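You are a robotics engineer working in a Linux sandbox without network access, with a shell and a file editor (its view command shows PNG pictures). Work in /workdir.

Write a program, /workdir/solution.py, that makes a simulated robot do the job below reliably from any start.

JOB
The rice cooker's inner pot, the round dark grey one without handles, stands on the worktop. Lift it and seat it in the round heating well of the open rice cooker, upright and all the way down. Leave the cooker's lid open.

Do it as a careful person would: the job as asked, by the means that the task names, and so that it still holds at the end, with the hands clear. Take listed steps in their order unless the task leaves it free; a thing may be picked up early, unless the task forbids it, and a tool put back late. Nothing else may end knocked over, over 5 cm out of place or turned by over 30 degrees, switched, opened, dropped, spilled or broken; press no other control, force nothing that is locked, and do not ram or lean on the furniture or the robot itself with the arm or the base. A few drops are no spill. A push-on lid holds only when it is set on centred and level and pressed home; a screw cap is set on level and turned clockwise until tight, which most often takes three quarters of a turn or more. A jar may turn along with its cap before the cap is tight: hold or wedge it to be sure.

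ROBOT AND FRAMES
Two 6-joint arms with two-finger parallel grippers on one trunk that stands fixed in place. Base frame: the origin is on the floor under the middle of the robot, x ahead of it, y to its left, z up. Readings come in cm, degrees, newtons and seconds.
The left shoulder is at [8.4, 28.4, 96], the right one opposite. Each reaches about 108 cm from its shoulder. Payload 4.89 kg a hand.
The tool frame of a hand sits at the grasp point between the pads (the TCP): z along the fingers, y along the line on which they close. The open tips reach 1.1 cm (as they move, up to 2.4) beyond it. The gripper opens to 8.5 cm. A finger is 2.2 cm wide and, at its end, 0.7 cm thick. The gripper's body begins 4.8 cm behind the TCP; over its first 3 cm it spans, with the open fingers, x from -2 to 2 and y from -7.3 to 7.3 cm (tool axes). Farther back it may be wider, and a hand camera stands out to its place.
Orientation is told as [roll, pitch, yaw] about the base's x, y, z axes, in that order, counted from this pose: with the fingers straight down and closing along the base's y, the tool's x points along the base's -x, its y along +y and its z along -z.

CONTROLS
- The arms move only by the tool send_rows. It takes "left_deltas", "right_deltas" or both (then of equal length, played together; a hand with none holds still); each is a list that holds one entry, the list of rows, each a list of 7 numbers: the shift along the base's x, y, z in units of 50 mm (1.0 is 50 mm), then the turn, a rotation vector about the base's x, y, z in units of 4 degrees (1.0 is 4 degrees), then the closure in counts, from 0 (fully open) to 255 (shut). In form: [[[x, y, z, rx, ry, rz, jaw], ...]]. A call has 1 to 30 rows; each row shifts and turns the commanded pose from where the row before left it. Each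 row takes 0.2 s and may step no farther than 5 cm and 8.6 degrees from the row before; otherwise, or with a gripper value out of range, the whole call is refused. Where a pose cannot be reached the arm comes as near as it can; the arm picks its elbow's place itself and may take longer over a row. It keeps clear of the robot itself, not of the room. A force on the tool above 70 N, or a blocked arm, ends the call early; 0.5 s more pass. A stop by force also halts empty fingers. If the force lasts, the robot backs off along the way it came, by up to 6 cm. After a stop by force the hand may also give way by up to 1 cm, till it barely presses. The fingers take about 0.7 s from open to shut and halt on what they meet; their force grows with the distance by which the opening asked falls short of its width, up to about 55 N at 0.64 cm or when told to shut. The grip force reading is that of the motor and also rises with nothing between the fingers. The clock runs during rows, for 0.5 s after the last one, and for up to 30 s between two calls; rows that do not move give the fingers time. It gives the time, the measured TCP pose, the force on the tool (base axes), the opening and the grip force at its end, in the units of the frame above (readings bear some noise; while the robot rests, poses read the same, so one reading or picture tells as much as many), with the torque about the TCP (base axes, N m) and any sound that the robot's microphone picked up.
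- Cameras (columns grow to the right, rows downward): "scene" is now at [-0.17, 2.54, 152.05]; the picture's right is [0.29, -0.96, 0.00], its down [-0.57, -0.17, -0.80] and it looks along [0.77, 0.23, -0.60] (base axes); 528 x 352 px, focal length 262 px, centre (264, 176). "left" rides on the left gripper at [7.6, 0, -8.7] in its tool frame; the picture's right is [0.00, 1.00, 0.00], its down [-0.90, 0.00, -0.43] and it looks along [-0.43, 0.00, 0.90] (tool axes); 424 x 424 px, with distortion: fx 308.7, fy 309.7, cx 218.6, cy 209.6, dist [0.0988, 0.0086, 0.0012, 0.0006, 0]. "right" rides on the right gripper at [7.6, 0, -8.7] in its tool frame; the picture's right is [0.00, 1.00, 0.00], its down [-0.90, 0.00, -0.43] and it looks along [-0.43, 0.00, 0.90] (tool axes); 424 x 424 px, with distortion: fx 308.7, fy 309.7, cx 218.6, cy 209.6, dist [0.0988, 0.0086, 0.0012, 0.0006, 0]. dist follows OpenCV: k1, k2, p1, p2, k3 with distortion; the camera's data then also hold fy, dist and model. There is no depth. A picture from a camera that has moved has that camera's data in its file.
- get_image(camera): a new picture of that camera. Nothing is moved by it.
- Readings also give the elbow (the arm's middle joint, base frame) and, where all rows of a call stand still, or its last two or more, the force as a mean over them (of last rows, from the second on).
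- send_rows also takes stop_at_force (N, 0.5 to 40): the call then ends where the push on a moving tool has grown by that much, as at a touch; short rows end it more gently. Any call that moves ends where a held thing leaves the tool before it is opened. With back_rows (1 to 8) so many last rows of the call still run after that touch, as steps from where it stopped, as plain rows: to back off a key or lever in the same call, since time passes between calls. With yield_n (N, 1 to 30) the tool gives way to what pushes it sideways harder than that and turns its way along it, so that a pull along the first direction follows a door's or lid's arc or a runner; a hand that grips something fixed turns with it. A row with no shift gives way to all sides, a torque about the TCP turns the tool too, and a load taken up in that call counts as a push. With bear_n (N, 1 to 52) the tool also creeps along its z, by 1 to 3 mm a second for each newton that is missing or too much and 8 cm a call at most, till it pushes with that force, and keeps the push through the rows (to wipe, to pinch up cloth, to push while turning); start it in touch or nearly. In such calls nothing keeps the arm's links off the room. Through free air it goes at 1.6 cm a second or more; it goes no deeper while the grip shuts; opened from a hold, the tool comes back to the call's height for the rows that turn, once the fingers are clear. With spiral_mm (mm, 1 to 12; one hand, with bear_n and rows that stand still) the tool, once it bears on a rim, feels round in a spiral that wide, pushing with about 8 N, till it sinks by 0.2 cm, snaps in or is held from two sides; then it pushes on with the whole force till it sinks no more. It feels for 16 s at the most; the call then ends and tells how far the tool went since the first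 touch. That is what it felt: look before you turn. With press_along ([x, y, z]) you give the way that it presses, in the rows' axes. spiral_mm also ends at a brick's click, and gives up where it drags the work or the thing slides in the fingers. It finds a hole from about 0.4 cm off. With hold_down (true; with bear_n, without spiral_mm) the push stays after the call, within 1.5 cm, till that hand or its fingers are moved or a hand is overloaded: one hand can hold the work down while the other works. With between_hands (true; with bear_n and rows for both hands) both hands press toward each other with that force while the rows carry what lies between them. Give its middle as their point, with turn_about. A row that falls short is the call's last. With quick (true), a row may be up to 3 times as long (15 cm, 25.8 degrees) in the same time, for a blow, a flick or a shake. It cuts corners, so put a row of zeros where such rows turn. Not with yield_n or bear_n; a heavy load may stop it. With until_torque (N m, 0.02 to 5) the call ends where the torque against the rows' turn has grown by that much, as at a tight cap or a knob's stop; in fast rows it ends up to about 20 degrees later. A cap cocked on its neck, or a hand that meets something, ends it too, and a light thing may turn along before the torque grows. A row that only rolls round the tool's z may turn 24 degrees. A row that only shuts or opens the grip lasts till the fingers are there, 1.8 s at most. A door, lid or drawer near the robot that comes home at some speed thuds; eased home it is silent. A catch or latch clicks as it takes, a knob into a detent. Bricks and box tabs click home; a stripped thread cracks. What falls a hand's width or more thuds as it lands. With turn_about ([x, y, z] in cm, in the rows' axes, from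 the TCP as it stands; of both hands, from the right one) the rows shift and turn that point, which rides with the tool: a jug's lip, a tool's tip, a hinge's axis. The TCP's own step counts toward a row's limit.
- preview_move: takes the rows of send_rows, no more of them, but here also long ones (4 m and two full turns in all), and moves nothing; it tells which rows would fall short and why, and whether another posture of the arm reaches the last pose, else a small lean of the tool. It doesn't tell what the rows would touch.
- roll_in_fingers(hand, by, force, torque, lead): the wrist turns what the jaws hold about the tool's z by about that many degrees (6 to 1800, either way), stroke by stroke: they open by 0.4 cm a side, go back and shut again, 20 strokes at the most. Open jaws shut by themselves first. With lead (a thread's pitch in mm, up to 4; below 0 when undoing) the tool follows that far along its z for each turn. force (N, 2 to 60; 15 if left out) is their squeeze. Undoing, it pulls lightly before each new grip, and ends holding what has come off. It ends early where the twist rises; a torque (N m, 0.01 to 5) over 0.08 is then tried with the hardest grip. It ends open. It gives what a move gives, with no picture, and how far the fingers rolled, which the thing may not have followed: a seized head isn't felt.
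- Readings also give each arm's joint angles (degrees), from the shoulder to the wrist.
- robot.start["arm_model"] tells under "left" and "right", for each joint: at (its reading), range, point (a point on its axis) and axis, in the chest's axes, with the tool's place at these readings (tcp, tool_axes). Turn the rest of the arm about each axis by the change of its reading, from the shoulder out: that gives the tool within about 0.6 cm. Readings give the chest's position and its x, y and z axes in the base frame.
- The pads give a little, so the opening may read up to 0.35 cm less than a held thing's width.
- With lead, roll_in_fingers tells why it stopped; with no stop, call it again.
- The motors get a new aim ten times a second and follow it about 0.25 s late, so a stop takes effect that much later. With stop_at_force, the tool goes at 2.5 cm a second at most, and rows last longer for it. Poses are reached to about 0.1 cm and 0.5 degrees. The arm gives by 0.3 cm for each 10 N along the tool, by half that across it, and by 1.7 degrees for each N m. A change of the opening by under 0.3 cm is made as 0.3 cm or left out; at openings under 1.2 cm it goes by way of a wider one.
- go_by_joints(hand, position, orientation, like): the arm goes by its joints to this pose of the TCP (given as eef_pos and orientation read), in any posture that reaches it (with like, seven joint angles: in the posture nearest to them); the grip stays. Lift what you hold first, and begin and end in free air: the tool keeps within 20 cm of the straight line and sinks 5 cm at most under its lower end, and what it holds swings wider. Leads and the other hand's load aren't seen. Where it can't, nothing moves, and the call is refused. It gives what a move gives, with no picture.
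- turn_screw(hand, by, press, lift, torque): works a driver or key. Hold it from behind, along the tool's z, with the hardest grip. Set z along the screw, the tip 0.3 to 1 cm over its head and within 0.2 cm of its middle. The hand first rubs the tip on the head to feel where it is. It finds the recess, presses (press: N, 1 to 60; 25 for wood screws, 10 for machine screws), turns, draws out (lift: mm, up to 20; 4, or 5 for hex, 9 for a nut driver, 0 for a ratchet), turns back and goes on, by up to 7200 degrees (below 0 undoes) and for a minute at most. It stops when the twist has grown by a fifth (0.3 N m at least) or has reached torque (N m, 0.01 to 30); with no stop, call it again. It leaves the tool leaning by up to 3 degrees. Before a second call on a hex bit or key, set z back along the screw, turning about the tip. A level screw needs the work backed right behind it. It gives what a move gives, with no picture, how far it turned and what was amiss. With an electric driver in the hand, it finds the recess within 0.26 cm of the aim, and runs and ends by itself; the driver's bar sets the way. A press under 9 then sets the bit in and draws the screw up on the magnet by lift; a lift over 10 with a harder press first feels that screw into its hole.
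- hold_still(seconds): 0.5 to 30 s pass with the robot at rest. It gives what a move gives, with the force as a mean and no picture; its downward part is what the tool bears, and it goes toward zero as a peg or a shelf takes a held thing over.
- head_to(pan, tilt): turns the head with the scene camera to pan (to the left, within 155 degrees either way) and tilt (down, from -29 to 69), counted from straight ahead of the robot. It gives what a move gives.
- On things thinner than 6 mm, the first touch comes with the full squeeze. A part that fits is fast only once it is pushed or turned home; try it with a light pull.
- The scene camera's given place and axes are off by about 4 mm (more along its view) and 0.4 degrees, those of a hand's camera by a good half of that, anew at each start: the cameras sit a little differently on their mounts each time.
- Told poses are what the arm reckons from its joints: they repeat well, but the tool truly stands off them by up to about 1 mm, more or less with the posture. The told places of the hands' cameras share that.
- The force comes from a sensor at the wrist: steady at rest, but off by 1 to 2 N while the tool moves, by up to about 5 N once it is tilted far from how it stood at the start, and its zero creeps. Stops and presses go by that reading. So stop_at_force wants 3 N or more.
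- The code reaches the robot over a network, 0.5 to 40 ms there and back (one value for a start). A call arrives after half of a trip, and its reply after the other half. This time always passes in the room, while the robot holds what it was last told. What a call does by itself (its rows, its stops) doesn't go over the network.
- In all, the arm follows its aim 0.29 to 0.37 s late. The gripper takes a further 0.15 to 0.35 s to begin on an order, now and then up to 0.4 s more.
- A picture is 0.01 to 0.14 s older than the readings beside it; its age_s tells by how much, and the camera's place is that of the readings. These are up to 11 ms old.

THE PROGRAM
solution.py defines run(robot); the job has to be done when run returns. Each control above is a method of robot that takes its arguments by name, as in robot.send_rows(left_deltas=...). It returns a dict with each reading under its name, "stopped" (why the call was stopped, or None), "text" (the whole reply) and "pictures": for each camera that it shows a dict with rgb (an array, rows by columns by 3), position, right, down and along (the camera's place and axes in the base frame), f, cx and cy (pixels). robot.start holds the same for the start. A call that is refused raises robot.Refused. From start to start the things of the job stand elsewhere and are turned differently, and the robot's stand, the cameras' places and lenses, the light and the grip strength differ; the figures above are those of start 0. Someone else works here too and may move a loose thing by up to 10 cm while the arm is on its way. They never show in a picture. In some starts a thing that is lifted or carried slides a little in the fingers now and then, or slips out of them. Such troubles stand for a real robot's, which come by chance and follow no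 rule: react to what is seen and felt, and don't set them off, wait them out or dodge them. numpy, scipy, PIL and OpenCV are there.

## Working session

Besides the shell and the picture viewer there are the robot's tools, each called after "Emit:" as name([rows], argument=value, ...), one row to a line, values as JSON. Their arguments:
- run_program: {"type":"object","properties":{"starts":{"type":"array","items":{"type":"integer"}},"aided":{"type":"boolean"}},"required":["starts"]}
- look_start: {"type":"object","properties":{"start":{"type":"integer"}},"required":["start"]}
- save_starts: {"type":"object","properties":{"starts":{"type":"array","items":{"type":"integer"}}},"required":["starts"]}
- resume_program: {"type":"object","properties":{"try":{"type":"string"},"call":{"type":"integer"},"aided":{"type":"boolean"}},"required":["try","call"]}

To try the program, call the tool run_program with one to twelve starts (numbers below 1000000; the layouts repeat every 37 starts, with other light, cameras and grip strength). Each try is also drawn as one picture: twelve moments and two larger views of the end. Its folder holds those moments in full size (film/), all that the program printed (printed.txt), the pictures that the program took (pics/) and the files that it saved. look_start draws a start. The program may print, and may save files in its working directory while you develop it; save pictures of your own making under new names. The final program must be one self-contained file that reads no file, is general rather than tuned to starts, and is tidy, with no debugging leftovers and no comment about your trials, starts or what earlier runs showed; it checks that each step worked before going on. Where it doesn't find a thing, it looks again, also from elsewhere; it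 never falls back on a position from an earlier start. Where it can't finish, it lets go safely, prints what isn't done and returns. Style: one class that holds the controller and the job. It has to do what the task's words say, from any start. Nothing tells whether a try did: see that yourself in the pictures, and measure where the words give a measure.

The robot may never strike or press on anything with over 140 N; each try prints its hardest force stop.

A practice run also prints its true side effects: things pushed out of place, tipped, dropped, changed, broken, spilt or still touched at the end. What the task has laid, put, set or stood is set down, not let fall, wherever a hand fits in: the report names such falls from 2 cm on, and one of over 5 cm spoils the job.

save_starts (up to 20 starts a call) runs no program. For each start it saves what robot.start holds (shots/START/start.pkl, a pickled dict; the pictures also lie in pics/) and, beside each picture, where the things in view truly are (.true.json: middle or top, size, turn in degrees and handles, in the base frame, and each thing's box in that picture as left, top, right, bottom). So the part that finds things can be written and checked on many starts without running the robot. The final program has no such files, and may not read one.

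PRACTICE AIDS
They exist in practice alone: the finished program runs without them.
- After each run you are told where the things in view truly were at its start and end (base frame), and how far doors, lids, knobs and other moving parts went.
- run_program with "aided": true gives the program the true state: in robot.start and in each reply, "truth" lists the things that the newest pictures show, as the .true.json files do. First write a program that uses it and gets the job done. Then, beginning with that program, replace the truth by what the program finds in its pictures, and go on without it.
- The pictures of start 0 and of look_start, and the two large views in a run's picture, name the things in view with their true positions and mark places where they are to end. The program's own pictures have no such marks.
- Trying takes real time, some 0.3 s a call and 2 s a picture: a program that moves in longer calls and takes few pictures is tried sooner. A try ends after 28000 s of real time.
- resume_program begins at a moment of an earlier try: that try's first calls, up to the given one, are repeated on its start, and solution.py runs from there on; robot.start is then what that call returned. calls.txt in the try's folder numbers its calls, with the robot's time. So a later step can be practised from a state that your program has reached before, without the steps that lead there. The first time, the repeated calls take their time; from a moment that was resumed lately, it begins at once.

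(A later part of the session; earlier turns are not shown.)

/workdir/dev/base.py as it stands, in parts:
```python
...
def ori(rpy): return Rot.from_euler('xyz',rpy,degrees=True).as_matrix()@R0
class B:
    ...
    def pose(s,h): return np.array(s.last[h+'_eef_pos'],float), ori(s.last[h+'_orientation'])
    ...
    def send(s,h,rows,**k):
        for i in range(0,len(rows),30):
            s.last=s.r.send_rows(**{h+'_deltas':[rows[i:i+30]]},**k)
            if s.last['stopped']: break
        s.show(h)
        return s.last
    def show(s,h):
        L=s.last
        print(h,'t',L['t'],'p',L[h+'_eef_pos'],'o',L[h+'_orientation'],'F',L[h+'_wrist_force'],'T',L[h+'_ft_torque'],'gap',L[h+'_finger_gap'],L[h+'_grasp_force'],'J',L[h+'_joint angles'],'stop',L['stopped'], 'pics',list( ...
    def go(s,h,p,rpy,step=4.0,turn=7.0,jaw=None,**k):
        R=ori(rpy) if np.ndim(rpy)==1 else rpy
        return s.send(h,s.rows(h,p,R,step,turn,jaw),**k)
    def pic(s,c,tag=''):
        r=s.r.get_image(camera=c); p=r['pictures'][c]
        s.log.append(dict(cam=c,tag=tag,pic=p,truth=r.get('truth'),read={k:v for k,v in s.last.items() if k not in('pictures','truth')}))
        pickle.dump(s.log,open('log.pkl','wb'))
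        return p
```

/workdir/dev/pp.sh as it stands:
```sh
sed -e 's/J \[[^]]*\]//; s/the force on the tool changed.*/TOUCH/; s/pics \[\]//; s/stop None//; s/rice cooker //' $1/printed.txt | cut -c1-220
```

Emit:
resume_program(try="runs/005_start0", call=55, aided=true)

```text
start 0: the program ran to its end; ended at 126 s after 26 calls; force stops 0; side effects: none; picture: runs/008_start0/film.png
truly, at the start (base frame, cm): rice cooker pot middle [72.2, -4.9, 94.1], turned -136.0 degrees; rice cooker cook key middle [72.8, 38.3, 100.7], slid to -0.0 (shut 0.0, open 0.3); rice cooker stop key middle [76.4, 34.8, 100.7], slid to -0.0 (shut 0.0, open 0.3); rice cooker middle [85.1, 47.1, 97.0], turned -45.0 degrees
truly, at the end (base frame, cm): rice cooker pot middle [84.6, 47.1, 98.6], turned -104.0 degrees; rice cooker well top [85.0, 47.0, 91.5], turned -45.0 degrees; rice cooker middle [85.1, 47.1, 97.0], turned -45.0 degrees; rice cooker lid middle [96.1, 58.0, 121.6], turned to 91.6 degrees (shut 0.0, open 92.0)
truly, parts that move: rice cooker cook key slides from 0 (shut) to 3 (open) mm: -0 at the start, -0 to -0 on the way, -0 at the end; rice cooker stop key slides from 0 (shut) to 3 (open) mm: -0 at the start, -0 to -0 on the way, -0 at the end; rice cooker lid turns from 0 (shut) to 92 (open) degrees: 91.6 at the start, 91.6 to 91.6 on the way, 91.6 at the end
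cooker pot [84.9, 47.0, 101.8] 6 -105.0 [93.2, 110.3]
   TRUE rice cooker [85.1, 47.1, 97.0] 0 -45.0 [87.0, 107.1]
left t 115.7 p [75.23, 47.55, 109.29] o [-5.0, 0.0, -90.1] F [-0.4, 0.1, -2.9] T [0.01, 0.27, -0.02] gap 0.28 49.7 J [-15.2, 29.8, 0.0, 58.2, 83.2, 91.3, -105.2] stop stopped in row 6 (left hand): the force on the tool changed by as much as was asked; the commanded pose now lies on the row's line, as far along as the tool got pics []
left t 116.7 p [75.24, 47.57, 109.27] o [-4.9, 0.0, -90.1] F [-2.5, -0.2, -2.8] T [-0.01, 0.31, -0.05] gap 0.28 50.3 J [-15.3, 29.8, 0.0, 58.2, 83.3, 91.3, -105.3] stop None pics []
   TRUE rice cooker pot [84.9, 46.9, 101.0] 6 -105.0 [92.5, 109.5]
   TRUE rice cooker [85.1, 47.1, 97.0] 0 -45.0 [87.0, 107.1]
left t 117.6 p [75.32, 47.61, 109.97] o [-4.9, 0.0, -90.1] F [0.0, 0.1, -3.3] T [0.0, 0.33, -0.02] gap 0.28 50.4 J [-15.3, 30.0, 0.0, 56.9, 82.2, 91.3, -105.3] stop None pics []
left t 118.7 p [75.37, 47.57, 109.99] o [-5.9, -0.2, -90.0] F [-3.0, 0.5, -2.6] T [0.01, 0.23, 0.0] gap 0.28 50.7 J [-15.2, 30.8, 0.0, 55.5, 80.5, 91.4, -105.2] stop None pics []
   TRUE rice cooker pot [84.9, 46.9, 101.6] 7 -105.0 [92.9, 110.3]
   TRUE rice cooker [85.1, 47.1, 97.0] 0 -45.0 [87.0, 107.1]
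left t 119.7 p [75.37, 47.58, 109.93] o [-6.1, -0.1, -90.0] F [-5.9, 1.2, -1.7] T [-0.04, 0.12, 0.0] gap 0.28 49.8 J [-15.2, 31.0, 0.0, 55.2, 80.3, 91.5, -105.1] stop stopped in row 2 (left hand): the force on the tool changed by as much as was asked; the commanded pose now lies on the row's line, as far along as the tool got pics []
left t 120.7 p [75.37, 47.58, 109.93] o [-6.1, -0.2, -90.0] F [-5.4, 1.3, -2.0] T [-0.03, 0.17, 0.03] gap 0.28 50.2 J [-15.2, 30.9, 0.0, 55.3, 80.3, 91.5, -105.1] stop None pics []
   TRUE rice cooker pot [84.9, 46.9, 101.5] 7 -105.0 [92.8, 110.3]
   TRUE rice cooker [85.1, 47.1, 97.0] 0 -45.0 [87.0, 107.1]
left t 124.0 p [75.33, 47.61, 109.89] o [-6.0, -0.1, -90.0] F [0.1, 0.1, 0.2] T [0.0, 0.01, -0.01] gap 1.2 0.1 J [-15.2, 30.8, 0.0, 55.6, 80.5, 91.4, -105.2] stop None pics []
   TRUE rice cooker pot [84.6, 47.1, 98.6] 0 -104.0 [91.5, 105.8]
   TRUE rice cooker [85.1, 47.1, 97.0] 0 -45.0 [87.0, 107.1]
left t 125.9 p [75.53, 47.55, 114.94] o [-6.3, -0.3, -90.0] F [-0.2, 0.0, -0.2] T [0.0, -0.05, -0.02] gap 1.2 0.0 J [-15.2, 32.7, 0.0, 45.1, 71.6, 91.4, -105.1] stop None pics []
   TRUE rice cooker pot [84.6, 47.1, 98.6] 0 -104.0 [91.5, 105.8]
   TRUE rice cooker [85.1, 47.1, 97.0] 0 -45.0 [87.0, 107.1]
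```

```bash
cd /workdir; bash dev/pp.sh runs/008_start0
```

```text
left t 95.5 p [74.73, 47.61, 123.05] o [0.0, 0.0, -89.9] F [-0.2, 0.1, -2.8] T [0.0, 0.3, 0.01] gap 0.28 50.5   
left t 101.4 p [74.73, 47.56, 110.55] o [0.0, 0.0, -89.9] F [0.1, 0.0, -2.7] T [0.02, 0.37, 0.01] gap 0.28 50.1   
   TRUE pot [85.0, 46.9, 103.1] 2 -105.0 [95.6, 110.6]
   TRUE [85.1, 47.1, 97.0] 0 -45.0 [87.0, 107.1]
left t 102.6 p [74.96, 47.69, 109.96] o [-2.2, -0.1, -89.9] F [0.0, 0.4, -2.8] T [-0.04, 0.32, -0.01] gap 0.28 50.2   
   TRUE pot [84.9, 47.0, 102.1] 4 -105.0 [94.1, 110.1]
   TRUE [85.1, 47.1, 97.0] 0 -45.0 [87.0, 107.1]
left t 105.4 p [74.92, 47.6, 108.21] o [-2.2, -0.1, -89.9] F [1.2, 0.0, -1.8] T [0.01, 0.37, 0.02] gap 0.28 50.0  stop stopped in row 11 (left hand): TOUCH
left t 106.4 p [74.91, 47.61, 108.21] o [-2.2, -0.1, -89.9] F [0.7, 0.0, -1.9] T [0.02, 0.35, 0.01] gap 0.28 50.8   
   TRUE pot [84.9, 47.0, 100.4] 4 -105.0 [92.4, 108.4]
   TRUE [85.1, 47.1, 97.0] 0 -45.0 [87.0, 107.1]
left t 107.2 p [74.96, 47.57, 109.98] o [-1.8, 0.3, -89.9] F [-0.2, -0.2, -3.3] T [0.05, 0.33, -0.03] gap 0.28 50.8   
left t 108.5 p [75.17, 47.63, 110.03] o [-3.8, 0.1, -89.9] F [-0.2, 0.1, -3.3] T [0.02, 0.3, -0.01] gap 0.28 50.5   
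   TRUE pot [84.9, 47.0, 101.9] 5 -105.0 [93.6, 110.2]
   TRUE [85.1, 47.1, 97.0] 0 -45.0 [87.0, 107.1]
left t 111.0 p [75.17, 47.65, 108.61] o [-4.3, 0.1, -90.0] F [-1.1, 0.1, -2.9] T [0.02, 0.28, -0.01] gap 0.28 50.0  stop stopped in row 10 (left hand): TOUCH
left t 112.0 p [75.19, 47.62, 108.6] o [-4.2, 0.1, -90.0] F [-3.6, 0.7, -2.9] T [0.01, 0.28, 0.01] gap 0.28 50.0   
   TRUE pot [84.9, 47.0, 100.5] 6 -105.0 [92.1, 108.8]
   TRUE [85.1, 47.1, 97.0] 0 -45.0 [87.0, 107.1]
left t 112.9 p [75.26, 47.65, 109.95] o [-3.9, -0.1, -90.0] F [-0.1, 0.2, -3.1] T [0.0, 0.3, -0.01] gap 0.28 50.6   
left t 113.9 p [75.33, 47.62, 110.05] o [-4.9, 0.0, -90.1] F [-0.1, -0.7, -3.2] T [0.13, 0.32, -0.01] gap 0.28 50.5   
   TRUE pot [84.9, 47.0, 101.8] 6 -105.0 [93.2, 110.3]
   TRUE [85.1, 47.1, 97.0] 0 -45.0 [87.0, 107.1]
left t 115.7 p [75.23, 47.55, 109.29] o [-5.0, 0.0, -90.1] F [-0.4, 0.1, -2.9] T [0.01, 0.27, -0.02] gap 0.28 49.7  stop stopped in row 6 (left hand): TOUCH
left t 116.7 p [75.24, 47.57, 109.27] o [-4.9, 0.0, -90.1] F [-2.5, -0.2, -2.8] T [-0.01, 0.31, -0.05] gap 0.28 50.3   
   TRUE pot [84.9, 46.9, 101.0] 6 -105.0 [92.5, 109.5]
   TRUE [85.1, 47.1, 97.0] 0 -45.0 [87.0, 107.1]
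left t 117.6 p [75.32, 47.61, 109.97] o [-4.9, 0.0, -90.1] F [0.0, 0.1, -3.3] T [0.0, 0.33, -0.02] gap 0.28 50.4   
left t 118.7 p [75.37, 47.57, 109.99] o [-5.9, -0.2, -90.0] F [-3.0, 0.5, -2.6] T [0.01, 0.23, 0.0] gap 0.28 50.7   
   TRUE pot [84.9, 46.9, 101.6] 7 -105.0 [92.9, 110.3]
   TRUE [85.1, 47.1, 97.0] 0 -45.0 [87.0, 107.1]
left t 119.7 p [75.37, 47.58, 109.93] o [-6.1, -0.1, -90.0] F [-5.9, 1.2, -1.7] T [-0.04, 0.12, 0.0] gap 0.28 49.8  stop stopped in row 2 (left hand): TOUCH
left t 120.7 p [75.37, 47.58, 109.93] o [-6.1, -0.2, -90.0] F [-5.4, 1.3, -2.0] T [-0.03, 0.17, 0.03] gap 0.28 50.2   
   TRUE pot [84.9, 46.9, 101.5] 7 -105.0 [92.8, 110.3]
   TRUE [85.1, 47.1, 97.0] 0 -45.0 [87.0, 107.1]
left t 124.0 p [75.33, 47.61, 109.89] o [-6.0, -0.1, -90.0] F [0.1, 0.1, 0.2] T [0.0, 0.01, -0.01] gap 1.2 0.1   
   TRUE pot [84.6, 47.1, 98.6] 0 -104.0 [91.5, 105.8]
   TRUE [85.1, 47.1, 97.0] 0 -45.0 [87.0, 107.1]
left t 125.9 p [75.53, 47.55, 114.94] o [-6.3, -0.3, -90.0] F [-0.2, 0.0, -0.2] T [0.0, -0.05, -0.02] gap 1.2 0.0   
   TRUE pot [84.6, 47.1, 98.6] 0 -104.0 [91.5, 105.8]
   TRUE [85.1, 47.1, 97.0] 0 -45.0 [87.0, 107.1]
```

```bash
cd /workdir; sed -i "s/        pickle.dump(s.log,open('log.pkl','wb'))/        s.note(r)/" dev/base.py; cat >> dev/base.py <<'E'
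    T={}
    def note(s,r):
        for t in r.get('truth') or []: s.T[t['name']]=t
        out=[]
        for t in r.get('truth') or []:
            if t['name'] in('rice cooker pot','rice cooker'): out.append(f"{t['name'][5:]} {t['centre']} tilt {t.get('tilt')} yaw {t.get('yaw')} z {t['foot_top_z']}")
        print('   TRUE',len(s.log)-1,s.log[-1]['tag'],' | '.join(out))
E
cat dev/base.py > solution.py; cat >> solution.py <<'E'
BASE={'left':np.array([6.,42]),'right':np.array([6.,-42])}
def unit(v): return v/np.linalg.norm(v)
def deg(v): return np.degrees(np.arctan2(v[1],v[0]))
def reach(z): return np.sqrt(82**2-(z-71.8)**2)+10
def run(robot):
    b=B(robot)
    try: job(b,robot)
    finally: pickle.dump(b.log,open('log.pkl','wb'))
def job(b,robot):
    for h,sg in (('right',-1),('left',1)):
        p,R=b.pose(h); u=unit(p[:2]-BASE[h])
        b.go(h,[*(BASE[h]+27*u),120],R)
        a0=deg(u); a1=15 if h=='left' else 0
        for a in np.linspace(a0,a1,int(abs(a1-a0)//30)+2)[1:]:
            b.go(h,[*(BASE[h]+27*np.array([np.cos(np.radians(a)),np.sin(np.radians(a))])),120],R)
    b.pic('scene','parked')
    pot=lambda: np.array(b.T['rice cooker pot']['centre'][:2])
    def well():
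        if 'rice cooker well' in b.T and b.T['rice cooker well'] in b.log[-1]['truth']: return np.array(b.T['rice cooker well'].get('top',b.T['rice cooker well'].get('centre'))[:2])
        if 'rice cooker' in b.T: return np.array(b.T['rice cooker']['centre'][:2])-0.1
        return np.array([85,47.]) if pot()[1]>-30 else np.array([89.9,-32.9])
    h=min(BASE,key=lambda k:np.linalg.norm(well()-BASE[k]))
    u=unit(well()-BASE[h]); 
    b.go(h,[*(well()-18*u),125],[0,0,deg(u)]); b.pic(h,'well1')
    u=unit(well()-BASE[h]); 
    b.go(h,[*(well()-11*u),122],[0,0,deg(u)]); b.pic(h,'well2')
    u=unit(pot()-BASE[h])
    b.go(h,[*(pot()-13*u),118],[0,0,deg(u)]); b.pic(h,'pot1')
    for i in range(3):
        c=pot(); u=unit(c-BASE[h])
        b.go(h,[*(c-10.6*u),109],[0,0,deg(u)-90],jaw=60); b.pic(h,'pot2')
        if np.linalg.norm(pot()-c)<0.5:
            b.go(h,[*(c-10.6*u),101.6],[0,0,deg(u)-90],step=0.5,stop_at_force=5); b.pic(h,'pot3')
            if np.linalg.norm(pot()-c)<0.5: break
            b.go(h,[*(c-10.6*u),109],[0,0,deg(u)-90])
    b.send(h,[[0,0,0,0,0,0,255]]*6); b.jaw[h]=255; b.pic(h,'shut')
    b.go(h,[*(c-10.6*u),105],[0,0,deg(u)-90],step=1); b.pic(h,'lift')
    if b.last['stopped']: return after(b,h)
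    b.go(h,[*(c-10.6*u+3*unit(well()-c)),122.8],[0,0,deg(u)-90],step=2); b.pic(h,'high'); b.pic('scene','high')
    if b.last['stopped']: return after(b,h)
    p,R=b.pose(h); off=R.T@(np.array(b.T['rice cooker pot']['centre'])-p)
    w=well(); u=unit(w-BASE[h]); R=ori([0,0,deg(u)-90]); q=w-(R@off)[:2]
    b.go(h,[*(q-12*unit(w-c)),122.8],R,step=2,turn=3); b.pic(h,'near'); b.pic('scene','near')
    if b.last['stopped']: return after(b,h)
    for i in range(2):
        p,R=b.pose(h); off=R.T@(np.array(b.T['rice cooker pot']['centre'])-p)
        w=well(); u=unit(w-BASE[h]); R=ori([0,0,deg(u)-90]); q=w-(R@off)[:2]
        b.go(h,[*q,122.8],R,step=0.5,turn=3,stop_at_force=5); b.pic(h,'over'); b.pic('scene','over')
        if b.last['stopped']: return after(b,h)
        if np.linalg.norm(pot()-well())<0.4: break
    b.go(h,[*q,116],R,step=0.5,stop_at_force=4); b.pic(h,'half')
    b.go(h,[*q,106],R,step=0.5,stop_at_force=4); b.pic(h,'down')
    p,R=b.pose(h)
    b.send(h,[[0,0,0,0,0,0,222]]*5); b.jaw[h]=222
    b.go(h,p+[0,0,6],R,step=1)
    b.go(h,[*(w-11*u),122],[0,0,deg(u)],jaw=0); b.pic(h,'done')
def after(b,h):
    print(b.last['text'])
    b.last=b.r.hold_still(seconds=2); b.show(h); b.pic(h,'after'); b.pic('scene','after')
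E
```

```text
(no output)
```

Emit:
run_program(starts=[1,2,3,4,5,6,7,8,9,10,11,12], aided=true)

```text
start 1: the program ran to its end; ended at 53 s after 37 calls; force stops 1, the hardest at 72 N; side effects: freezer door is still touched; picture: runs/009_start1/film.png
truly, at the start (base frame, cm): rice cooker pot middle [75.7, 8.2, 94.1], turned -88.0 degrees; rice cooker cook key middle [72.8, 38.3, 100.7], slid to -0.0 (shut 0.0, open 0.3); rice cooker stop key middle [76.4, 34.8, 100.7], slid to -0.0 (shut 0.0, open 0.3); rice cooker middle [85.1, 47.1, 97.0], turned -45.0 degrees
truly, at the end (base frame, cm): rice cooker pot middle [84.7, 46.8, 98.6], turned -72.0 degrees; rice cooker well top [85.0, 47.0, 91.5], turned -45.0 degrees; rice cooker cook key middle [72.8, 38.3, 100.7], slid to -0.0 (shut 0.0, open 0.3); rice cooker stop key middle [76.3, 34.8, 100.7], slid to -0.0 (shut 0.0, open 0.3); rice cooker lid middle [96.1, 58.0, 121.6], turned to 91.5 degrees (shut 0.0, open 92.0); rice cooker middle [85.1, 47.1, 97.0], turned -45.0 degrees
truly, parts that move: rice cooker cook key slides from 0 (shut) to 3 (open) mm: -0 at the start, -0 to -0 on the way, -0 at the end; rice cooker stop key slides from 0 (shut) to 3 (open) mm: -0 at the start, -0 to -0 on the way, -0 at the end; rice cooker lid turns from 0 (shut) to 92 (open) degrees: 91.5 at the start, 91.5 to 91.5 on the way, 91.5 at the end
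tilt 2 yaw -94.0 z [107.2, 122.3]
   TRUE 9 high cooker pot [75.8, 10.3, 114.8] tilt 2 yaw -94.0 z [107.2, 122.3]
left t 32.7 p [71.78, 35.65, 122.87] o [0.3, 0.3, -86.3] F [-0.3, -0.9, -3.7] T [0.15, 0.3, -0.01] gap 0.43 49.1 J [-6.1, 24.2, 0.0, 47.6, 72.0, 90.3, -92.4] stop None pics []
   TRUE 10 near cooker pot [82.3, 35.2, 114.9] tilt 2 yaw -67.0 z [107.2, 122.5] | cooker [85.1, 47.1, 97.0] tilt 0 yaw -45.0 z [87.0, 107.1]
   TRUE 11 near cooker pot [82.3, 35.2, 114.9] tilt 2 yaw -67.0 z [107.2, 122.5] | cooker [85.1, 47.1, 97.0] tilt 0 yaw -45.0 z [87.0, 107.1]
left t 38.4 p [74.54, 47.28, 122.85] o [-0.3, -0.1, -86.4] F [0.1, -0.7, -3.6] T [0.11, 0.36, 0.01] gap 0.43 48.7 J [-15.7, 29.5, 0.0, 39.3, 68.6, 89.9, -102.1] stop None pics []
   TRUE 12 over cooker pot [84.9, 46.7, 114.8] tilt 2 yaw -68.0 z [107.1, 122.4] | cooker [85.1, 47.1, 97.0] tilt 0 yaw -45.0 z [87.0, 107.1]
   TRUE 13 over cooker pot [84.9, 46.7, 114.8] tilt 2 yaw -68.0 z [107.1, 122.4] | cooker [85.1, 47.1, 97.0] tilt 0 yaw -45.0 z [87.0, 107.1]
left t 41.9 p [74.57, 47.61, 115.95] o [0.1, 0.3, -86.4] F [-0.4, -0.8, -3.1] T [0.15, 0.3, 0.01] gap 0.32 47.7 J [-15.8, 26.0, 0.0, 55.2, 81.4, 90.3, -102.2] stop None pics []
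   TRUE 14 half cooker pot [84.9, 46.8, 107.9] tilt 2 yaw -71.0 z [100.2, 115.5] | cooker [85.1, 47.1, 97.0] tilt 0 yaw -45.0 z [87.0, 107.1]
left t 45.7 p [74.54, 47.53, 108.85] o [0.2, 0.0, -86.4] F [0.9, -0.8, -1.5] T [0.17, 0.27, 0.0] gap 0.32 48.0 J [-15.8, 25.4, 0.0, 66.6, 92.2, 90.0, -102.2] stop stopped in row 17 (left hand): the force on the tool changed by as much as was asked; the commanded pose now lies on the row's line, as far along as the tool got pics []
   TRUE 15 down cooker pot [84.9, 46.7, 100.8] tilt 2 yaw -71.0 z [93.1, 108.4] | cooker [85.1, 47.1, 97.0] tilt 0 yaw -45.0 z [87.0, 107.1]
left t 47.8 p [74.57, 47.41, 108.94] o [0.1, 0.1, -86.3] F [-1.0, -1.5, 1.8] T [0.13, 0.03, 0.02] gap 1.12 0.5 J [-15.7, 25.4, 0.0, 66.4, 92.0, 90.0, -102.1] stop None pics []
left t 49.6 p [74.52, 47.56, 114.71] o [0.4, -0.4, -86.4] F [0.3, -0.3, -0.6] T [0.05, 0.03, 0.0] gap 1.08 0.0 J [-16.0, 25.6, 0.0, 57.8, 83.6, 89.5, -102.4] stop None pics []
left t 52.8 p [74.08, 46.25, 122.02] o [-0.3, -0.1, 3.6] F [-0.8, -1.0, -0.5] T [0.14, -0.12, -0.01] gap 8.51 0.2 J [-15.0, 27.6, 0.0, 43.7, 71.4, 89.7, -11.5] stop None pics []
   TRUE 16 done cooker pot [84.7, 46.8, 98.6] tilt 0 yaw -72.0 z [91.5, 105.8] | cooker [85.1, 47.1, 97.0] tilt 0 yaw -45.0 z [87.0, 107.1]

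start 2: the program ran to its end; ended at 54 s after 37 calls; force stops 1, the hardest at 85 N; side effects: freezer door is still touched; picture: runs/009_start2/film.png
truly, at the start (base frame, cm): rice cooker pot middle [71.0, 0.5, 94.1], turned -144.0 degrees; rice cooker cook key middle [72.8, 38.3, 100.7], slid to -0.0 (shut 0.0, open 0.3); rice cooker stop key middle [76.4, 34.8, 100.7], slid to -0.0 (shut 0.0, open 0.3); rice cooker middle [85.1, 47.1, 97.0], turned -45.0 degrees
truly, at the end (base frame, cm): rice cooker pot middle [85.0, 47.0, 98.6], turned -101.0 degrees; rice cooker well top [85.0, 47.0, 91.5], turned -45.0 degrees; rice cooker cook key middle [72.8, 38.3, 100.7], slid to -0.0 (shut 0.0, open 0.3); rice cooker stop key middle [76.4, 34.8, 100.7], slid to -0.0 (shut 0.0, open 0.3); rice cooker lid middle [96.1, 58.0, 121.6], turned to 91.5 degrees (shut 0.0, open 92.0); rice cooker middle [85.1, 47.1, 97.0], turned -45.0 degrees
truly, parts that move: rice cooker cook key slides from 0 (shut) to 3 (open) mm: -0 at the start, -0 to -0 on the way, -0 at the end; rice cooker stop key slides from 0 (shut) to 3 (open) mm: -0 at the start, -0 to -0 on the way, -0 at the end; rice cooker lid turns from 0 (shut) to 92 (open) degrees: 91.5 at the start, 91.5 to 91.5 on the way, 91.5 at the end
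 -137.0 z [107.5, 122.5]
   TRUE 9 high cooker pot [72.3, 4.7, 115.0] tilt 2 yaw -137.0 z [107.5, 122.5]
left t 32.6 p [71.45, 33.62, 122.74] o [0.2, -0.2, -86.5] F [0.1, -0.1, -3.7] T [-0.06, 0.34, 0.01] gap 0.29 41.4 J [-4.4, 23.9, 0.0, 48.2, 72.3, 89.8, -91.0] stop None pics []
   TRUE 10 near cooker pot [81.6, 35.4, 114.8] tilt 2 yaw -101.0 z [107.3, 122.4] | cooker [85.1, 47.1, 97.0] tilt 0 yaw -45.0 z [87.0, 107.1]
   TRUE 11 near cooker pot [81.6, 35.4, 114.8] tilt 2 yaw -101.0 z [107.3, 122.4] | cooker [85.1, 47.1, 97.0] tilt 0 yaw -45.0 z [87.0, 107.1]
left t 38.4 p [74.95, 45.13, 122.71] o [-0.1, 0.2, -86.6] F [0.3, 0.1, -4.3] T [-0.07, 0.36, 0.0] gap 0.29 41.7 J [-13.6, 29.8, 0.0, 39.1, 68.9, 90.3, -100.2] stop None pics []
   TRUE 12 over cooker pot [85.1, 47.0, 114.8] tilt 2 yaw -101.0 z [107.2, 122.3] | cooker [85.1, 47.1, 97.0] tilt 0 yaw -45.0 z [87.0, 107.1]
   TRUE 13 over cooker pot [85.1, 47.0, 114.8] tilt 2 yaw -101.0 z [107.2, 122.3] | cooker [85.1, 47.1, 97.0] tilt 0 yaw -45.0 z [87.0, 107.1]
left t 41.9 p [74.94, 45.15, 116.06] o [-0.1, -0.3, -86.0] F [0.1, 0.4, -3.3] T [-0.12, 0.34, -0.01] gap 0.29 41.0 J [-13.9, 26.6, 0.0, 54.1, 80.6, 89.8, -99.9] stop None pics []
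   TRUE 14 half cooker pot [85.0, 47.0, 108.1] tilt 2 yaw -101.0 z [100.5, 115.7] | cooker [85.1, 47.1, 97.0] tilt 0 yaw -45.0 z [87.0, 107.1]
left t 46.1 p [74.95, 45.11, 108.27] o [-0.3, 0.2, -86.6] F [0.5, 0.9, -2.1] T [-0.19, 0.32, 0.01] gap 0.29 41.1 J [-13.7, 26.0, 0.0, 66.4, 92.1, 90.3, -100.3] stop stopped in row 18 (left hand): the force on the tool changed by as much as was asked; the commanded pose now lies on the row's line, as far along as the tool got pics []
   TRUE 15 down cooker pot [85.0, 47.0, 100.3] tilt 2 yaw -101.0 z [92.7, 107.9] | cooker [85.1, 47.1, 97.0] tilt 0 yaw -45.0 z [87.0, 107.1]
left t 48.2 p [74.98, 45.12, 108.31] o [-0.3, 0.2, -86.6] F [2.0, 0.9, 0.6] T [-0.08, -0.02, -0.03] gap 1.08 0.0 J [-13.7, 26.1, 0.0, 66.3, 92.1, 90.3, -100.3] stop None pics []
left t 50.0 p [74.91, 45.13, 114.2] o [-0.3, 0.2, -86.5] F [-0.1, 0.5, -0.6] T [-0.1, -0.03, 0.01] gap 1.08 0.1 J [-13.7, 26.3, 0.0, 57.2, 83.3, 90.3, -100.2] stop None pics []
left t 54.1 p [74.03, 46.29, 122.03] o [0.2, -0.3, 3.4] F [0.4, 0.7, -0.7] T [-0.1, 0.03, -0.02] gap 8.52 0.0 J [-14.9, 27.3, 0.0, 44.2, 71.8, 90.1, -11.5] stop None pics []
   TRUE 16 done cooker pot [85.0, 47.0, 98.6] tilt 0 yaw -101.0 z [91.5, 105.8] | cooker [85.1, 47.1, 97.0] tilt 0 yaw -45.0 z [87.0, 107.1]

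start 3: the program ran to its end; ended at 56 s after 37 calls; force stops 1, the hardest at 90 N; side effects: freezer door is still touched; picture: runs/009_start3/film.png
truly, at the start (base frame, cm): rice cooker pot middle [70.5, -4.0, 94.1], turned -116.0 degrees; rice cooker cook key middle [72.8, 43.3, 100.7], slid to -0.0 (shut 0.0, open 0.3); rice cooker stop key middle [76.4, 39.8, 100.7], slid to -0.0 (shut 0.0, open 0.3); rice cooker middle [85.1, 52.1, 97.0], turned -45.0 degrees
truly, at the end (base frame, cm): rice cooker pot middle [85.0, 52.0, 98.6], turned -67.0 degrees; rice cooker well top [85.0, 52.0, 91.5], turned -45.0 degrees; rice cooker cook key middle [72.8, 43.3, 100.7], slid to -0.0 (shut 0.0, open 0.3); rice cooker stop key middle [76.3, 39.8, 100.7], slid to -0.0 (shut 0.0, open 0.3); rice cooker lid middle [96.1, 63.0, 121.6], turned to 91.5 degrees (shut 0.0, open 92.0); rice cooker middle [85.1, 52.1, 97.0], turned -45.0 degrees
truly, parts that move: rice cooker cook key slides from 0 (shut) to 3 (open) mm: -0 at the start, -0 to -0 on the way, -0 at the end; rice cooker stop key slides from 0 (shut) to 3 (open) mm: -0 at the start, -0 to -0 on the way, -0 at the end; rice cooker lid turns from 0 (shut) to 92 (open) degrees: 91.5 at the start, 91.5 to 91.5 on the way, 91.5 at the end
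 2 yaw -111.0 z [107.2, 122.5]
   TRUE 9 high cooker pot [71.7, 0.0, 114.9] tilt 2 yaw -111.0 z [107.2, 122.5]
left t 35.5 p [71.97, 37.95, 122.76] o [0.2, -0.2, -82.4] F [-0.3, -0.4, -3.6] T [0.01, 0.3, 0.01] gap 0.29 49.8 J [-8.3, 24.1, 0.0, 47.8, 72.1, 89.8, -90.7] stop None pics []
   TRUE 10 near cooker pot [82.1, 40.4, 114.9] tilt 2 yaw -67.0 z [107.4, 122.4] | cooker [85.1, 52.1, 97.0] tilt 0 yaw -45.0 z [87.0, 107.1]
   TRUE 11 near cooker pot [82.1, 40.4, 114.9] tilt 2 yaw -67.0 z [107.4, 122.4] | cooker [85.1, 52.1, 97.0] tilt 0 yaw -45.0 z [87.0, 107.1]
left t 41.2 p [74.95, 49.69, 122.77] o [-0.1, 0.0, -82.9] F [-0.3, 0.2, -3.5] T [-0.1, 0.28, 0.01] gap 0.29 49.8 J [-17.5, 30.6, 0.0, 37.8, 68.4, 90.1, -100.4] stop None pics []
   TRUE 12 over cooker pot [85.0, 52.1, 114.9] tilt 2 yaw -68.0 z [107.3, 122.4] | cooker [85.1, 52.1, 97.0] tilt 0 yaw -45.0 z [87.0, 107.1]
   TRUE 13 over cooker pot [85.0, 52.1, 114.9] tilt 2 yaw -68.0 z [107.3, 122.4] | cooker [85.1, 52.1, 97.0] tilt 0 yaw -45.0 z [87.0, 107.1]
left t 44.7 p [74.95, 49.59, 116.02] o [-0.1, 0.1, -82.9] F [-0.4, 0.2, -3.3] T [-0.09, 0.29, 0.0] gap 0.29 50.0 J [-17.4, 27.2, 0.0, 53.3, 80.5, 90.1, -100.3] stop None pics []
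   TRUE 14 half cooker pot [85.0, 52.0, 108.1] tilt 2 yaw -68.0 z [100.6, 115.7] | cooker [85.1, 52.1, 97.0] tilt 0 yaw -45.0 z [87.0, 107.1]
left t 48.9 p [74.95, 49.56, 108.33] o [0.0, 0.1, -82.9] F [0.6, 0.3, -2.2] T [-0.04, 0.31, -0.01] gap 0.29 49.8 J [-17.4, 26.4, 0.0, 65.8, 92.2, 90.1, -100.3] stop stopped in row 18 (left hand): the force on the tool changed by as much as was asked; the commanded pose now lies on the row's line, as far along as the tool got pics []
   TRUE 15 down cooker pot [85.0, 52.0, 100.4] tilt 2 yaw -68.0 z [92.9, 108.0] | cooker [85.1, 52.1, 97.0] tilt 0 yaw -45.0 z [87.0, 107.1]
left t 51.0 p [75.01, 49.62, 108.36] o [0.1, 0.1, -82.8] F [1.2, 1.6, 1.3] T [0.09, -0.08, 0.01] gap 1.08 0.1 J [-17.4, 26.4, 0.0, 65.8, 92.3, 90.1, -100.1] stop None pics []
left t 52.8 p [74.93, 49.46, 114.28] o [0.0, 0.1, -82.8] F [-0.3, 0.1, -0.4] T [-0.01, -0.03, -0.01] gap 1.08 0.2 J [-17.3, 26.6, 0.0, 56.8, 83.5, 90.1, -100.1] stop None pics []
left t 56.1 p [74.19, 50.63, 121.92] o [0.0, -0.2, 7.2] F [-0.5, -0.6, -0.2] T [0.11, -0.07, -0.01] gap 8.52 0.1 J [-18.4, 28.4, 0.0, 42.6, 71.3, 90.0, -11.3] stop None pics []
   TRUE 16 done cooker pot [85.0, 52.0, 98.6] tilt 0 yaw -67.0 z [91.5, 105.8] | cooker [85.1, 52.1, 97.0] tilt 0 yaw -45.0 z [87.0, 107.1]

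start 4: the program ran to its end; ended at 50 s after 41 calls; force stops 0; side effects: none; picture: runs/009_start4/film.png
truly, at the start (base frame, cm): rice cooker pot middle [51.1, -53.9, 94.1], turned 41.0 degrees
truly, at the end (base frame, cm): rice cooker pot middle [93.1, -33.9, 98.6], turned 61.0 degrees; rice cooker well top [93.3, -33.9, 91.5], turned -90.0 degrees; rice cooker stop key middle [78.6, -36.4, 100.7], slid to -0.0 (shut 0.0, open 0.3); rice cooker cook key middle [78.6, -31.4, 100.7], slid to -0.0 (shut 0.0, open 0.3); rice cooker lid middle [109.0, -33.9, 121.6], turned to 91.5 degrees (shut 0.0, open 92.0); rice cooker middle [93.5, -33.9, 97.0], turned -90.0 degrees
truly, parts that move: rice cooker stop key slides from 0 (shut) to 3 (open) mm: -0 at the start, -0 to -0 on the way, -0 at the end; rice cooker cook key slides from 0 (shut) to 3 (open) mm: -0 at the start, -0 to -0 on the way, -0 at the end; rice cooker lid turns from 0 (shut) to 92 (open) degrees: 91.5 at the start, 91.5 to 91.5 on the way, 91.5 at the end
, -0.3, -84.5] F [0.0, -0.1, -4.3] T [0.03, 0.36, 0.0] gap 0.39 55.4 J [-4.6, 48.1, 0.0, 7.1, 55.7, 90.2, 79.8] stop None pics []
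   TRUE 12 over cooker pot [91.4, -35.0, 115.0] tilt 1 yaw 53.0 z [107.6, 122.3] | cooker [93.5, -33.9, 97.0] tilt 0 yaw -90.0 z [87.0, 107.1]
   TRUE 13 over cooker pot [91.4, -35.0, 114.9] tilt 1 yaw 53.0 z [107.6, 122.3] | cooker [93.5, -33.9, 97.0] tilt 0 yaw -90.0 z [87.0, 107.1]
right t 39.9 p [80.94, -34.67, 122.63] o [0.5, -0.2, -84.5] F [-0.2, 0.2, -3.6] T [-0.02, 0.34, 0.0] gap 0.39 55.6 J [-4.6, 48.7, 0.0, 6.0, 55.2, 90.2, 79.9] stop None pics []
   TRUE 14 over cooker pot [91.5, -35.0, 114.9] tilt 1 yaw 53.0 z [107.5, 122.3] | cooker [93.5, -33.9, 97.0] tilt 0 yaw -90.0 z [87.0, 107.1]
   TRUE 15 over cooker pot [91.5, -35.0, 114.9] tilt 1 yaw 53.0 z [107.5, 122.3] | cooker [93.5, -33.9, 97.0] tilt 0 yaw -90.0 z [87.0, 107.1]
right t 42.4 p [81.99, -34.05, 119.49] o [1.0, 0.1, -84.3] F [0.9, 1.1, -2.5] T [0.02, 0.1, 0.15] gap 0.39 56.2 J [-4.2, 43.7, 0.0, 20.8, 65.5, 89.7, 80.0] stop stopped in row 9 (right hand): the force on the tool changed by as much as was asked; the commanded pose now lies on the row's line, as far along as the tool got pics []
   TRUE 16 half cooker pot [92.6, -34.3, 111.9] tilt 1 yaw 54.0 z [104.7, 119.2] | cooker [93.5, -33.9, 97.0] tilt 0 yaw -90.0 z [87.0, 107.1]
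right t 43.5 p [82.02, -34.13, 119.43] o [1.1, 0.3, -84.3] F [0.8, 1.8, -1.3] T [0.03, 0.14, 0.15] gap 0.39 56.0 J [-4.3, 43.5, 0.0, 21.4, 65.9, 89.5, 80.0] stop stopped in row 3 (right hand): the force on the tool changed by as much as was asked; the commanded pose now lies on the row's line, as far along as the tool got pics []
   TRUE 17 down cooker pot [92.7, -34.3, 111.9] tilt 1 yaw 54.0 z [104.6, 119.2] | cooker [93.5, -33.9, 97.0] tilt 0 yaw -90.0 z [87.0, 107.1]
right t 46.4 p [81.94, -34.1, 119.21] o [0.3, -0.1, -84.9] F [-0.2, -0.1, -0.3] T [0.02, -0.04, -0.01] gap 1.08 0.2 J [-4.2, 44.2, 0.0, 20.3, 64.9, 90.1, 80.7] stop None pics []
right t 47.8 p [81.82, -34.17, 121.8] o [0.8, 0.2, -84.5] F [-0.2, 0.6, -0.6] T [-0.06, -0.03, -0.01] gap 1.08 0.0 J [-4.3, 50.2, 0.0, 4.5, 55.5, 89.7, 80.1] stop None pics []
right t 49.7 p [81.89, -34.52, 121.77] o [0.8, -0.2, -49.9] F [-0.3, 0.2, -0.3] T [-0.03, -0.03, -0.01] gap 8.51 0.0 J [-4.6, 51.8, 0.0, 1.1, 53.7, 89.6, 45.3] stop None pics []
   TRUE 18 done cooker pot [93.1, -33.9, 98.6] tilt 0 yaw 61.0 z [91.5, 105.8] | cooker [93.5, -33.9, 97.0] tilt 0 yaw -90.0 z [87.0, 107.1]

start 5: the program ran to its end; ended at 52 s after 37 calls; force stops 1, the hardest at 90 N; side effects: none; picture: runs/009_start5/film.png
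truly, at the start (base frame, cm): rice cooker pot middle [71.3, 15.0, 94.1], turned 38.0 degrees; rice cooker middle [85.1, 52.1, 97.0], turned -45.0 degrees
truly, at the end (base frame, cm): rice cooker pot middle [84.9, 51.9, 98.6], turned 69.0 degrees; rice cooker well top [85.0, 52.0, 91.5], turned -45.0 degrees; rice cooker cook key middle [72.8, 43.4, 100.7], slid to -0.0 (shut 0.0, open 0.3); rice cooker stop key middle [76.4, 39.8, 100.7], slid to -0.0 (shut 0.0, open 0.3); rice cooker lid middle [96.1, 63.1, 121.6], turned to 91.5 degrees (shut 0.0, open 92.0); rice cooker middle [85.1, 52.1, 97.0], turned -45.0 degrees
truly, parts that move: rice cooker lid turns from 0 (shut) to 92 (open) degrees: 91.5 at the start, 91.5 to 91.5 on the way, 91.5 at the end; rice cooker cook key slides from 0 (shut) to 3 (open) mm: -0 at the start, -0 to -0 on the way, -0 at the end; rice cooker stop key slides from 0 (shut) to 3 (open) mm: -0 at the start, -0 to -0 on the way, -0 at the end
17.9, 115.0] tilt 1 yaw 38.0 z [107.5, 122.5]
   TRUE 9 high cooker pot [72.4, 17.9, 115.0] tilt 1 yaw 38.0 z [107.5, 122.5]
left t 31.5 p [70.43, 39.4, 122.74] o [0.3, 0.0, -83.2] F [-0.6, -0.2, -4.0] T [-0.02, 0.27, 0.01] gap 0.59 50.5 J [-9.7, 21.2, 0.0, 52.1, 73.6, 89.9, -92.8] stop None pics []
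   TRUE 10 near cooker pot [80.9, 40.7, 114.9] tilt 1 yaw 67.0 z [107.5, 122.4] | cooker [85.1, 52.1, 97.0] tilt 0 yaw -45.0 z [87.0, 107.1]
   TRUE 11 near cooker pot [80.9, 40.7, 114.9] tilt 1 yaw 67.0 z [107.5, 122.4] | cooker [85.1, 52.1, 97.0] tilt 0 yaw -45.0 z [87.0, 107.1]
left t 37.1 p [74.5, 50.61, 122.71] o [0.2, 0.1, -82.7] F [-0.2, -1.2, -3.8] T [0.11, 0.33, 0.0] gap 0.59 50.9 J [-18.3, 29.6, 0.0, 39.6, 69.4, 90.1, -101.0] stop None pics []
   TRUE 12 over cooker pot [84.9, 52.0, 114.9] tilt 2 yaw 68.0 z [107.4, 122.4] | cooker [85.1, 52.1, 97.0] tilt 0 yaw -45.0 z [87.0, 107.1]
   TRUE 13 over cooker pot [84.9, 52.0, 114.9] tilt 2 yaw 68.0 z [107.4, 122.4] | cooker [85.1, 52.1, 97.0] tilt 0 yaw -45.0 z [87.0, 107.1]
left t 40.6 p [74.63, 50.57, 116.02] o [-0.3, -0.2, -82.7] F [0.0, -0.3, -3.3] T [-0.02, 0.36, 0.0] gap 0.59 50.8 J [-18.3, 27.0, 0.0, 53.5, 80.2, 89.9, -101.1] stop None pics []
   TRUE 14 half cooker pot [85.0, 51.9, 108.1] tilt 2 yaw 68.0 z [100.5, 115.8] | cooker [85.1, 52.1, 97.0] tilt 0 yaw -45.0 z [87.0, 107.1]
left t 44.7 p [74.66, 50.66, 108.94] o [-0.3, -0.2, -82.7] F [0.6, 0.2, -2.3] T [0.0, 0.38, 0.0] gap 0.59 51.0 J [-18.4, 26.3, 0.0, 65.0, 91.0, 89.9, -101.2] stop stopped in row 17 (left hand): the force on the tool changed by as much as was asked; the commanded pose now lies on the row's line, as far along as the tool got pics []
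   TRUE 15 down cooker pot [85.0, 52.0, 101.0] tilt 2 yaw 68.0 z [93.4, 108.7] | cooker [85.1, 52.1, 97.0] tilt 0 yaw -45.0 z [87.0, 107.1]
left t 46.8 p [74.68, 50.6, 108.94] o [-0.1, 0.1, -82.8] F [-0.1, -0.2, -0.4] T [0.02, 0.0, 0.0] gap 1.09 0.1 J [-18.3, 26.2, 0.0, 65.2, 91.3, 90.1, -101.0] stop None pics []
left t 48.9 p [74.64, 50.64, 114.95] o [-0.3, -0.5, -82.8] F [-0.3, -0.2, -0.8] T [0.02, -0.03, 0.0] gap 1.09 0.0 J [-18.5, 26.8, 0.0, 55.4, 81.8, 89.5, -101.3] stop None pics []
left t 52.1 p [74.19, 50.66, 121.95] o [0.0, 0.1, 7.3] F [0.4, 0.2, -0.7] T [-0.03, 0.07, -0.01] gap 8.5 0.0 J [-18.5, 28.7, 0.0, 42.0, 70.7, 90.0, -11.1] stop None pics []
   TRUE 16 done cooker pot [84.9, 51.9, 98.6] tilt 0 yaw 69.0 z [91.5, 105.8] | cooker [85.1, 52.1, 97.0] tilt 0 yaw -45.0 z [87.0, 107.1]

start 6: the program ran to its end; ended at 51 s after 36 calls; force stops 0; side effects: none; picture: runs/009_start6/film.png
truly, at the start (base frame, cm): rice cooker pot middle [70.0, 0.5, 94.1], turned -9.0 degrees; rice cooker cook key middle [72.8, 38.3, 100.7], slid to -0.0 (shut 0.0, open 0.3); rice cooker stop key middle [76.4, 34.8, 100.7], slid to -0.0 (shut 0.0, open 0.3)
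truly, at the end (base frame, cm): rice cooker pot middle [85.0, 47.1, 98.6], turned 20.0 degrees; rice cooker well top [85.0, 47.0, 91.5], turned -45.0 degrees; rice cooker cook key middle [72.8, 38.3, 100.7], slid to -0.0 (shut 0.0, open 0.3); rice cooker stop key middle [76.3, 34.8, 100.7], slid to -0.0 (shut 0.0, open 0.3); rice cooker lid middle [96.1, 58.1, 121.6], turned to 91.5 degrees (shut 0.0, open 92.0); rice cooker middle [85.1, 47.1, 97.0], turned -45.0 degrees
truly, parts that move: rice cooker cook key slides from 0 (shut) to 3 (open) mm: -0 at the start, -0 to -0 on the way, -0 at the end; rice cooker stop key slides from 0 (shut) to 3 (open) mm: -0 at the start, -0 to -0 on the way, -0 at the end; rice cooker lid turns from 0 (shut) to 92 (open) degrees: 91.5 at the start, 91.5 to 91.5 on the way, 91.5 at the end
2.1, 114.9] tilt 2 yaw -18.0 z [107.5, 122.4]
   TRUE 9 high cooker pot [69.7, 2.1, 114.9] tilt 2 yaw -18.0 z [107.5, 122.4]
left t 30.6 p [71.1, 36.55, 122.8] o [-0.4, 0.2, -86.5] F [-0.4, 0.2, -3.5] T [-0.01, 0.29, -0.01] gap 0.29 49.0 J [-7.0, 23.3, 0.0, 48.9, 71.8, 90.2, -93.5] stop None pics []
   TRUE 10 near cooker pot [81.4, 35.6, 114.9] tilt 2 yaw 19.0 z [107.3, 122.5] | cooker [85.1, 47.1, 97.0] tilt 0 yaw -45.0 z [87.0, 107.1]
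   TRUE 11 near cooker pot [81.4, 35.6, 114.9] tilt 2 yaw 19.0 z [107.3, 122.5] | cooker [85.1, 47.1, 97.0] tilt 0 yaw -45.0 z [87.0, 107.1]
left t 36.1 p [74.62, 48.09, 122.76] o [0.2, -0.2, -86.1] F [0.4, 0.4, -3.7] T [-0.03, 0.4, 0.03] gap 0.29 49.4 J [-16.4, 29.4, 0.0, 39.8, 69.4, 89.8, -102.4] stop None pics []
   TRUE 12 over cooker pot [85.0, 47.2, 114.9] tilt 2 yaw 19.0 z [107.5, 122.4] | cooker [85.1, 47.1, 97.0] tilt 0 yaw -45.0 z [87.0, 107.1]
   TRUE 13 over cooker pot [85.0, 47.2, 114.9] tilt 2 yaw 19.0 z [107.5, 122.4] | cooker [85.1, 47.1, 97.0] tilt 0 yaw -45.0 z [87.0, 107.1]
left t 39.6 p [74.63, 47.91, 116.03] o [0.0, 0.1, -86.6] F [0.7, -0.3, -3.2] T [0.09, 0.47, 0.03] gap 0.29 49.7 J [-16.1, 26.3, 0.0, 54.7, 81.0, 90.1, -102.7] stop None pics []
   TRUE 14 half cooker pot [85.0, 46.9, 108.2] tilt 2 yaw 18.0 z [100.7, 115.7] | cooker [85.1, 47.1, 97.0] tilt 0 yaw -45.0 z [87.0, 107.1]
left t 43.7 p [74.68, 47.96, 108.73] o [0.1, -0.2, -86.1] F [1.4, -0.1, -3.6] T [0.0, 0.36, 0.0] gap 0.29 48.7 J [-16.2, 25.6, 0.0, 66.4, 92.1, 89.8, -102.3] stop stopped in row 18 (left hand): the force on the tool changed by as much as was asked; the commanded pose now lies on the row's line, as far along as the tool got pics []
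   TRUE 15 down cooker pot [85.0, 47.0, 100.9] tilt 2 yaw 19.0 z [93.5, 108.4] | cooker [85.1, 47.1, 97.0] tilt 0 yaw -45.0 z [87.0, 107.1]
left t 45.8 p [74.69, 47.97, 108.84] o [0.1, -0.2, -86.1] F [2.0, -0.3, 2.0] T [0.0, 0.04, -0.02] gap 1.12 0.1 J [-16.2, 25.7, 0.0, 66.2, 92.0, 89.8, -102.3] stop None pics []
left t 47.7 p [74.63, 47.95, 114.67] o [0.1, -0.2, -86.1] F [0.9, 0.1, -0.4] T [-0.01, 0.15, -0.02] gap 1.08 0.0 J [-16.2, 26.0, 0.0, 57.2, 83.2, 89.8, -102.3] stop None pics []
left t 51.0 p [74.04, 46.28, 121.98] o [-0.1, -0.1, 3.7] F [0.7, -0.6, -0.8] T [0.08, 0.1, 0.02] gap 8.52 0.0 J [-15.0, 27.6, 0.0, 43.9, 71.4, 89.9, -11.3] stop None pics []
   TRUE 16 done cooker pot [85.0, 47.1, 98.6] tilt 0 yaw 20.0 z [91.5, 105.8] | cooker [85.1, 47.1, 97.0] tilt 0 yaw -45.0 z [87.0, 107.1]

start 7: the program ran to its end; ended at 57 s after 42 calls; force stops 1, the hardest at 71 N; side effects: freezer door is still touched; picture: runs/009_start7/film.png
truly, at the start (base frame, cm): rice cooker pot middle [72.3, 6.3, 94.1], turned -167.0 degrees; rice cooker cook key middle [72.8, 38.3, 100.7], slid to -0.0 (shut 0.0, open 0.3); rice cooker stop key middle [76.4, 34.8, 100.7], slid to -0.0 (shut 0.0, open 0.3)
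truly, at the end (base frame, cm): rice cooker pot middle [84.8, 47.0, 98.6], turned -132.0 degrees; rice cooker well top [85.0, 47.0, 91.5], turned -45.0 degrees; rice cooker cook key middle [72.8, 38.3, 100.7], slid to -0.0 (shut 0.0, open 0.3); rice cooker stop key middle [76.4, 34.8, 100.7], slid to -0.0 (shut 0.0, open 0.3); rice cooker lid middle [96.1, 58.1, 121.6], turned to 91.5 degrees (shut 0.0, open 92.0); rice cooker middle [85.1, 47.1, 97.0], turned -45.0 degrees
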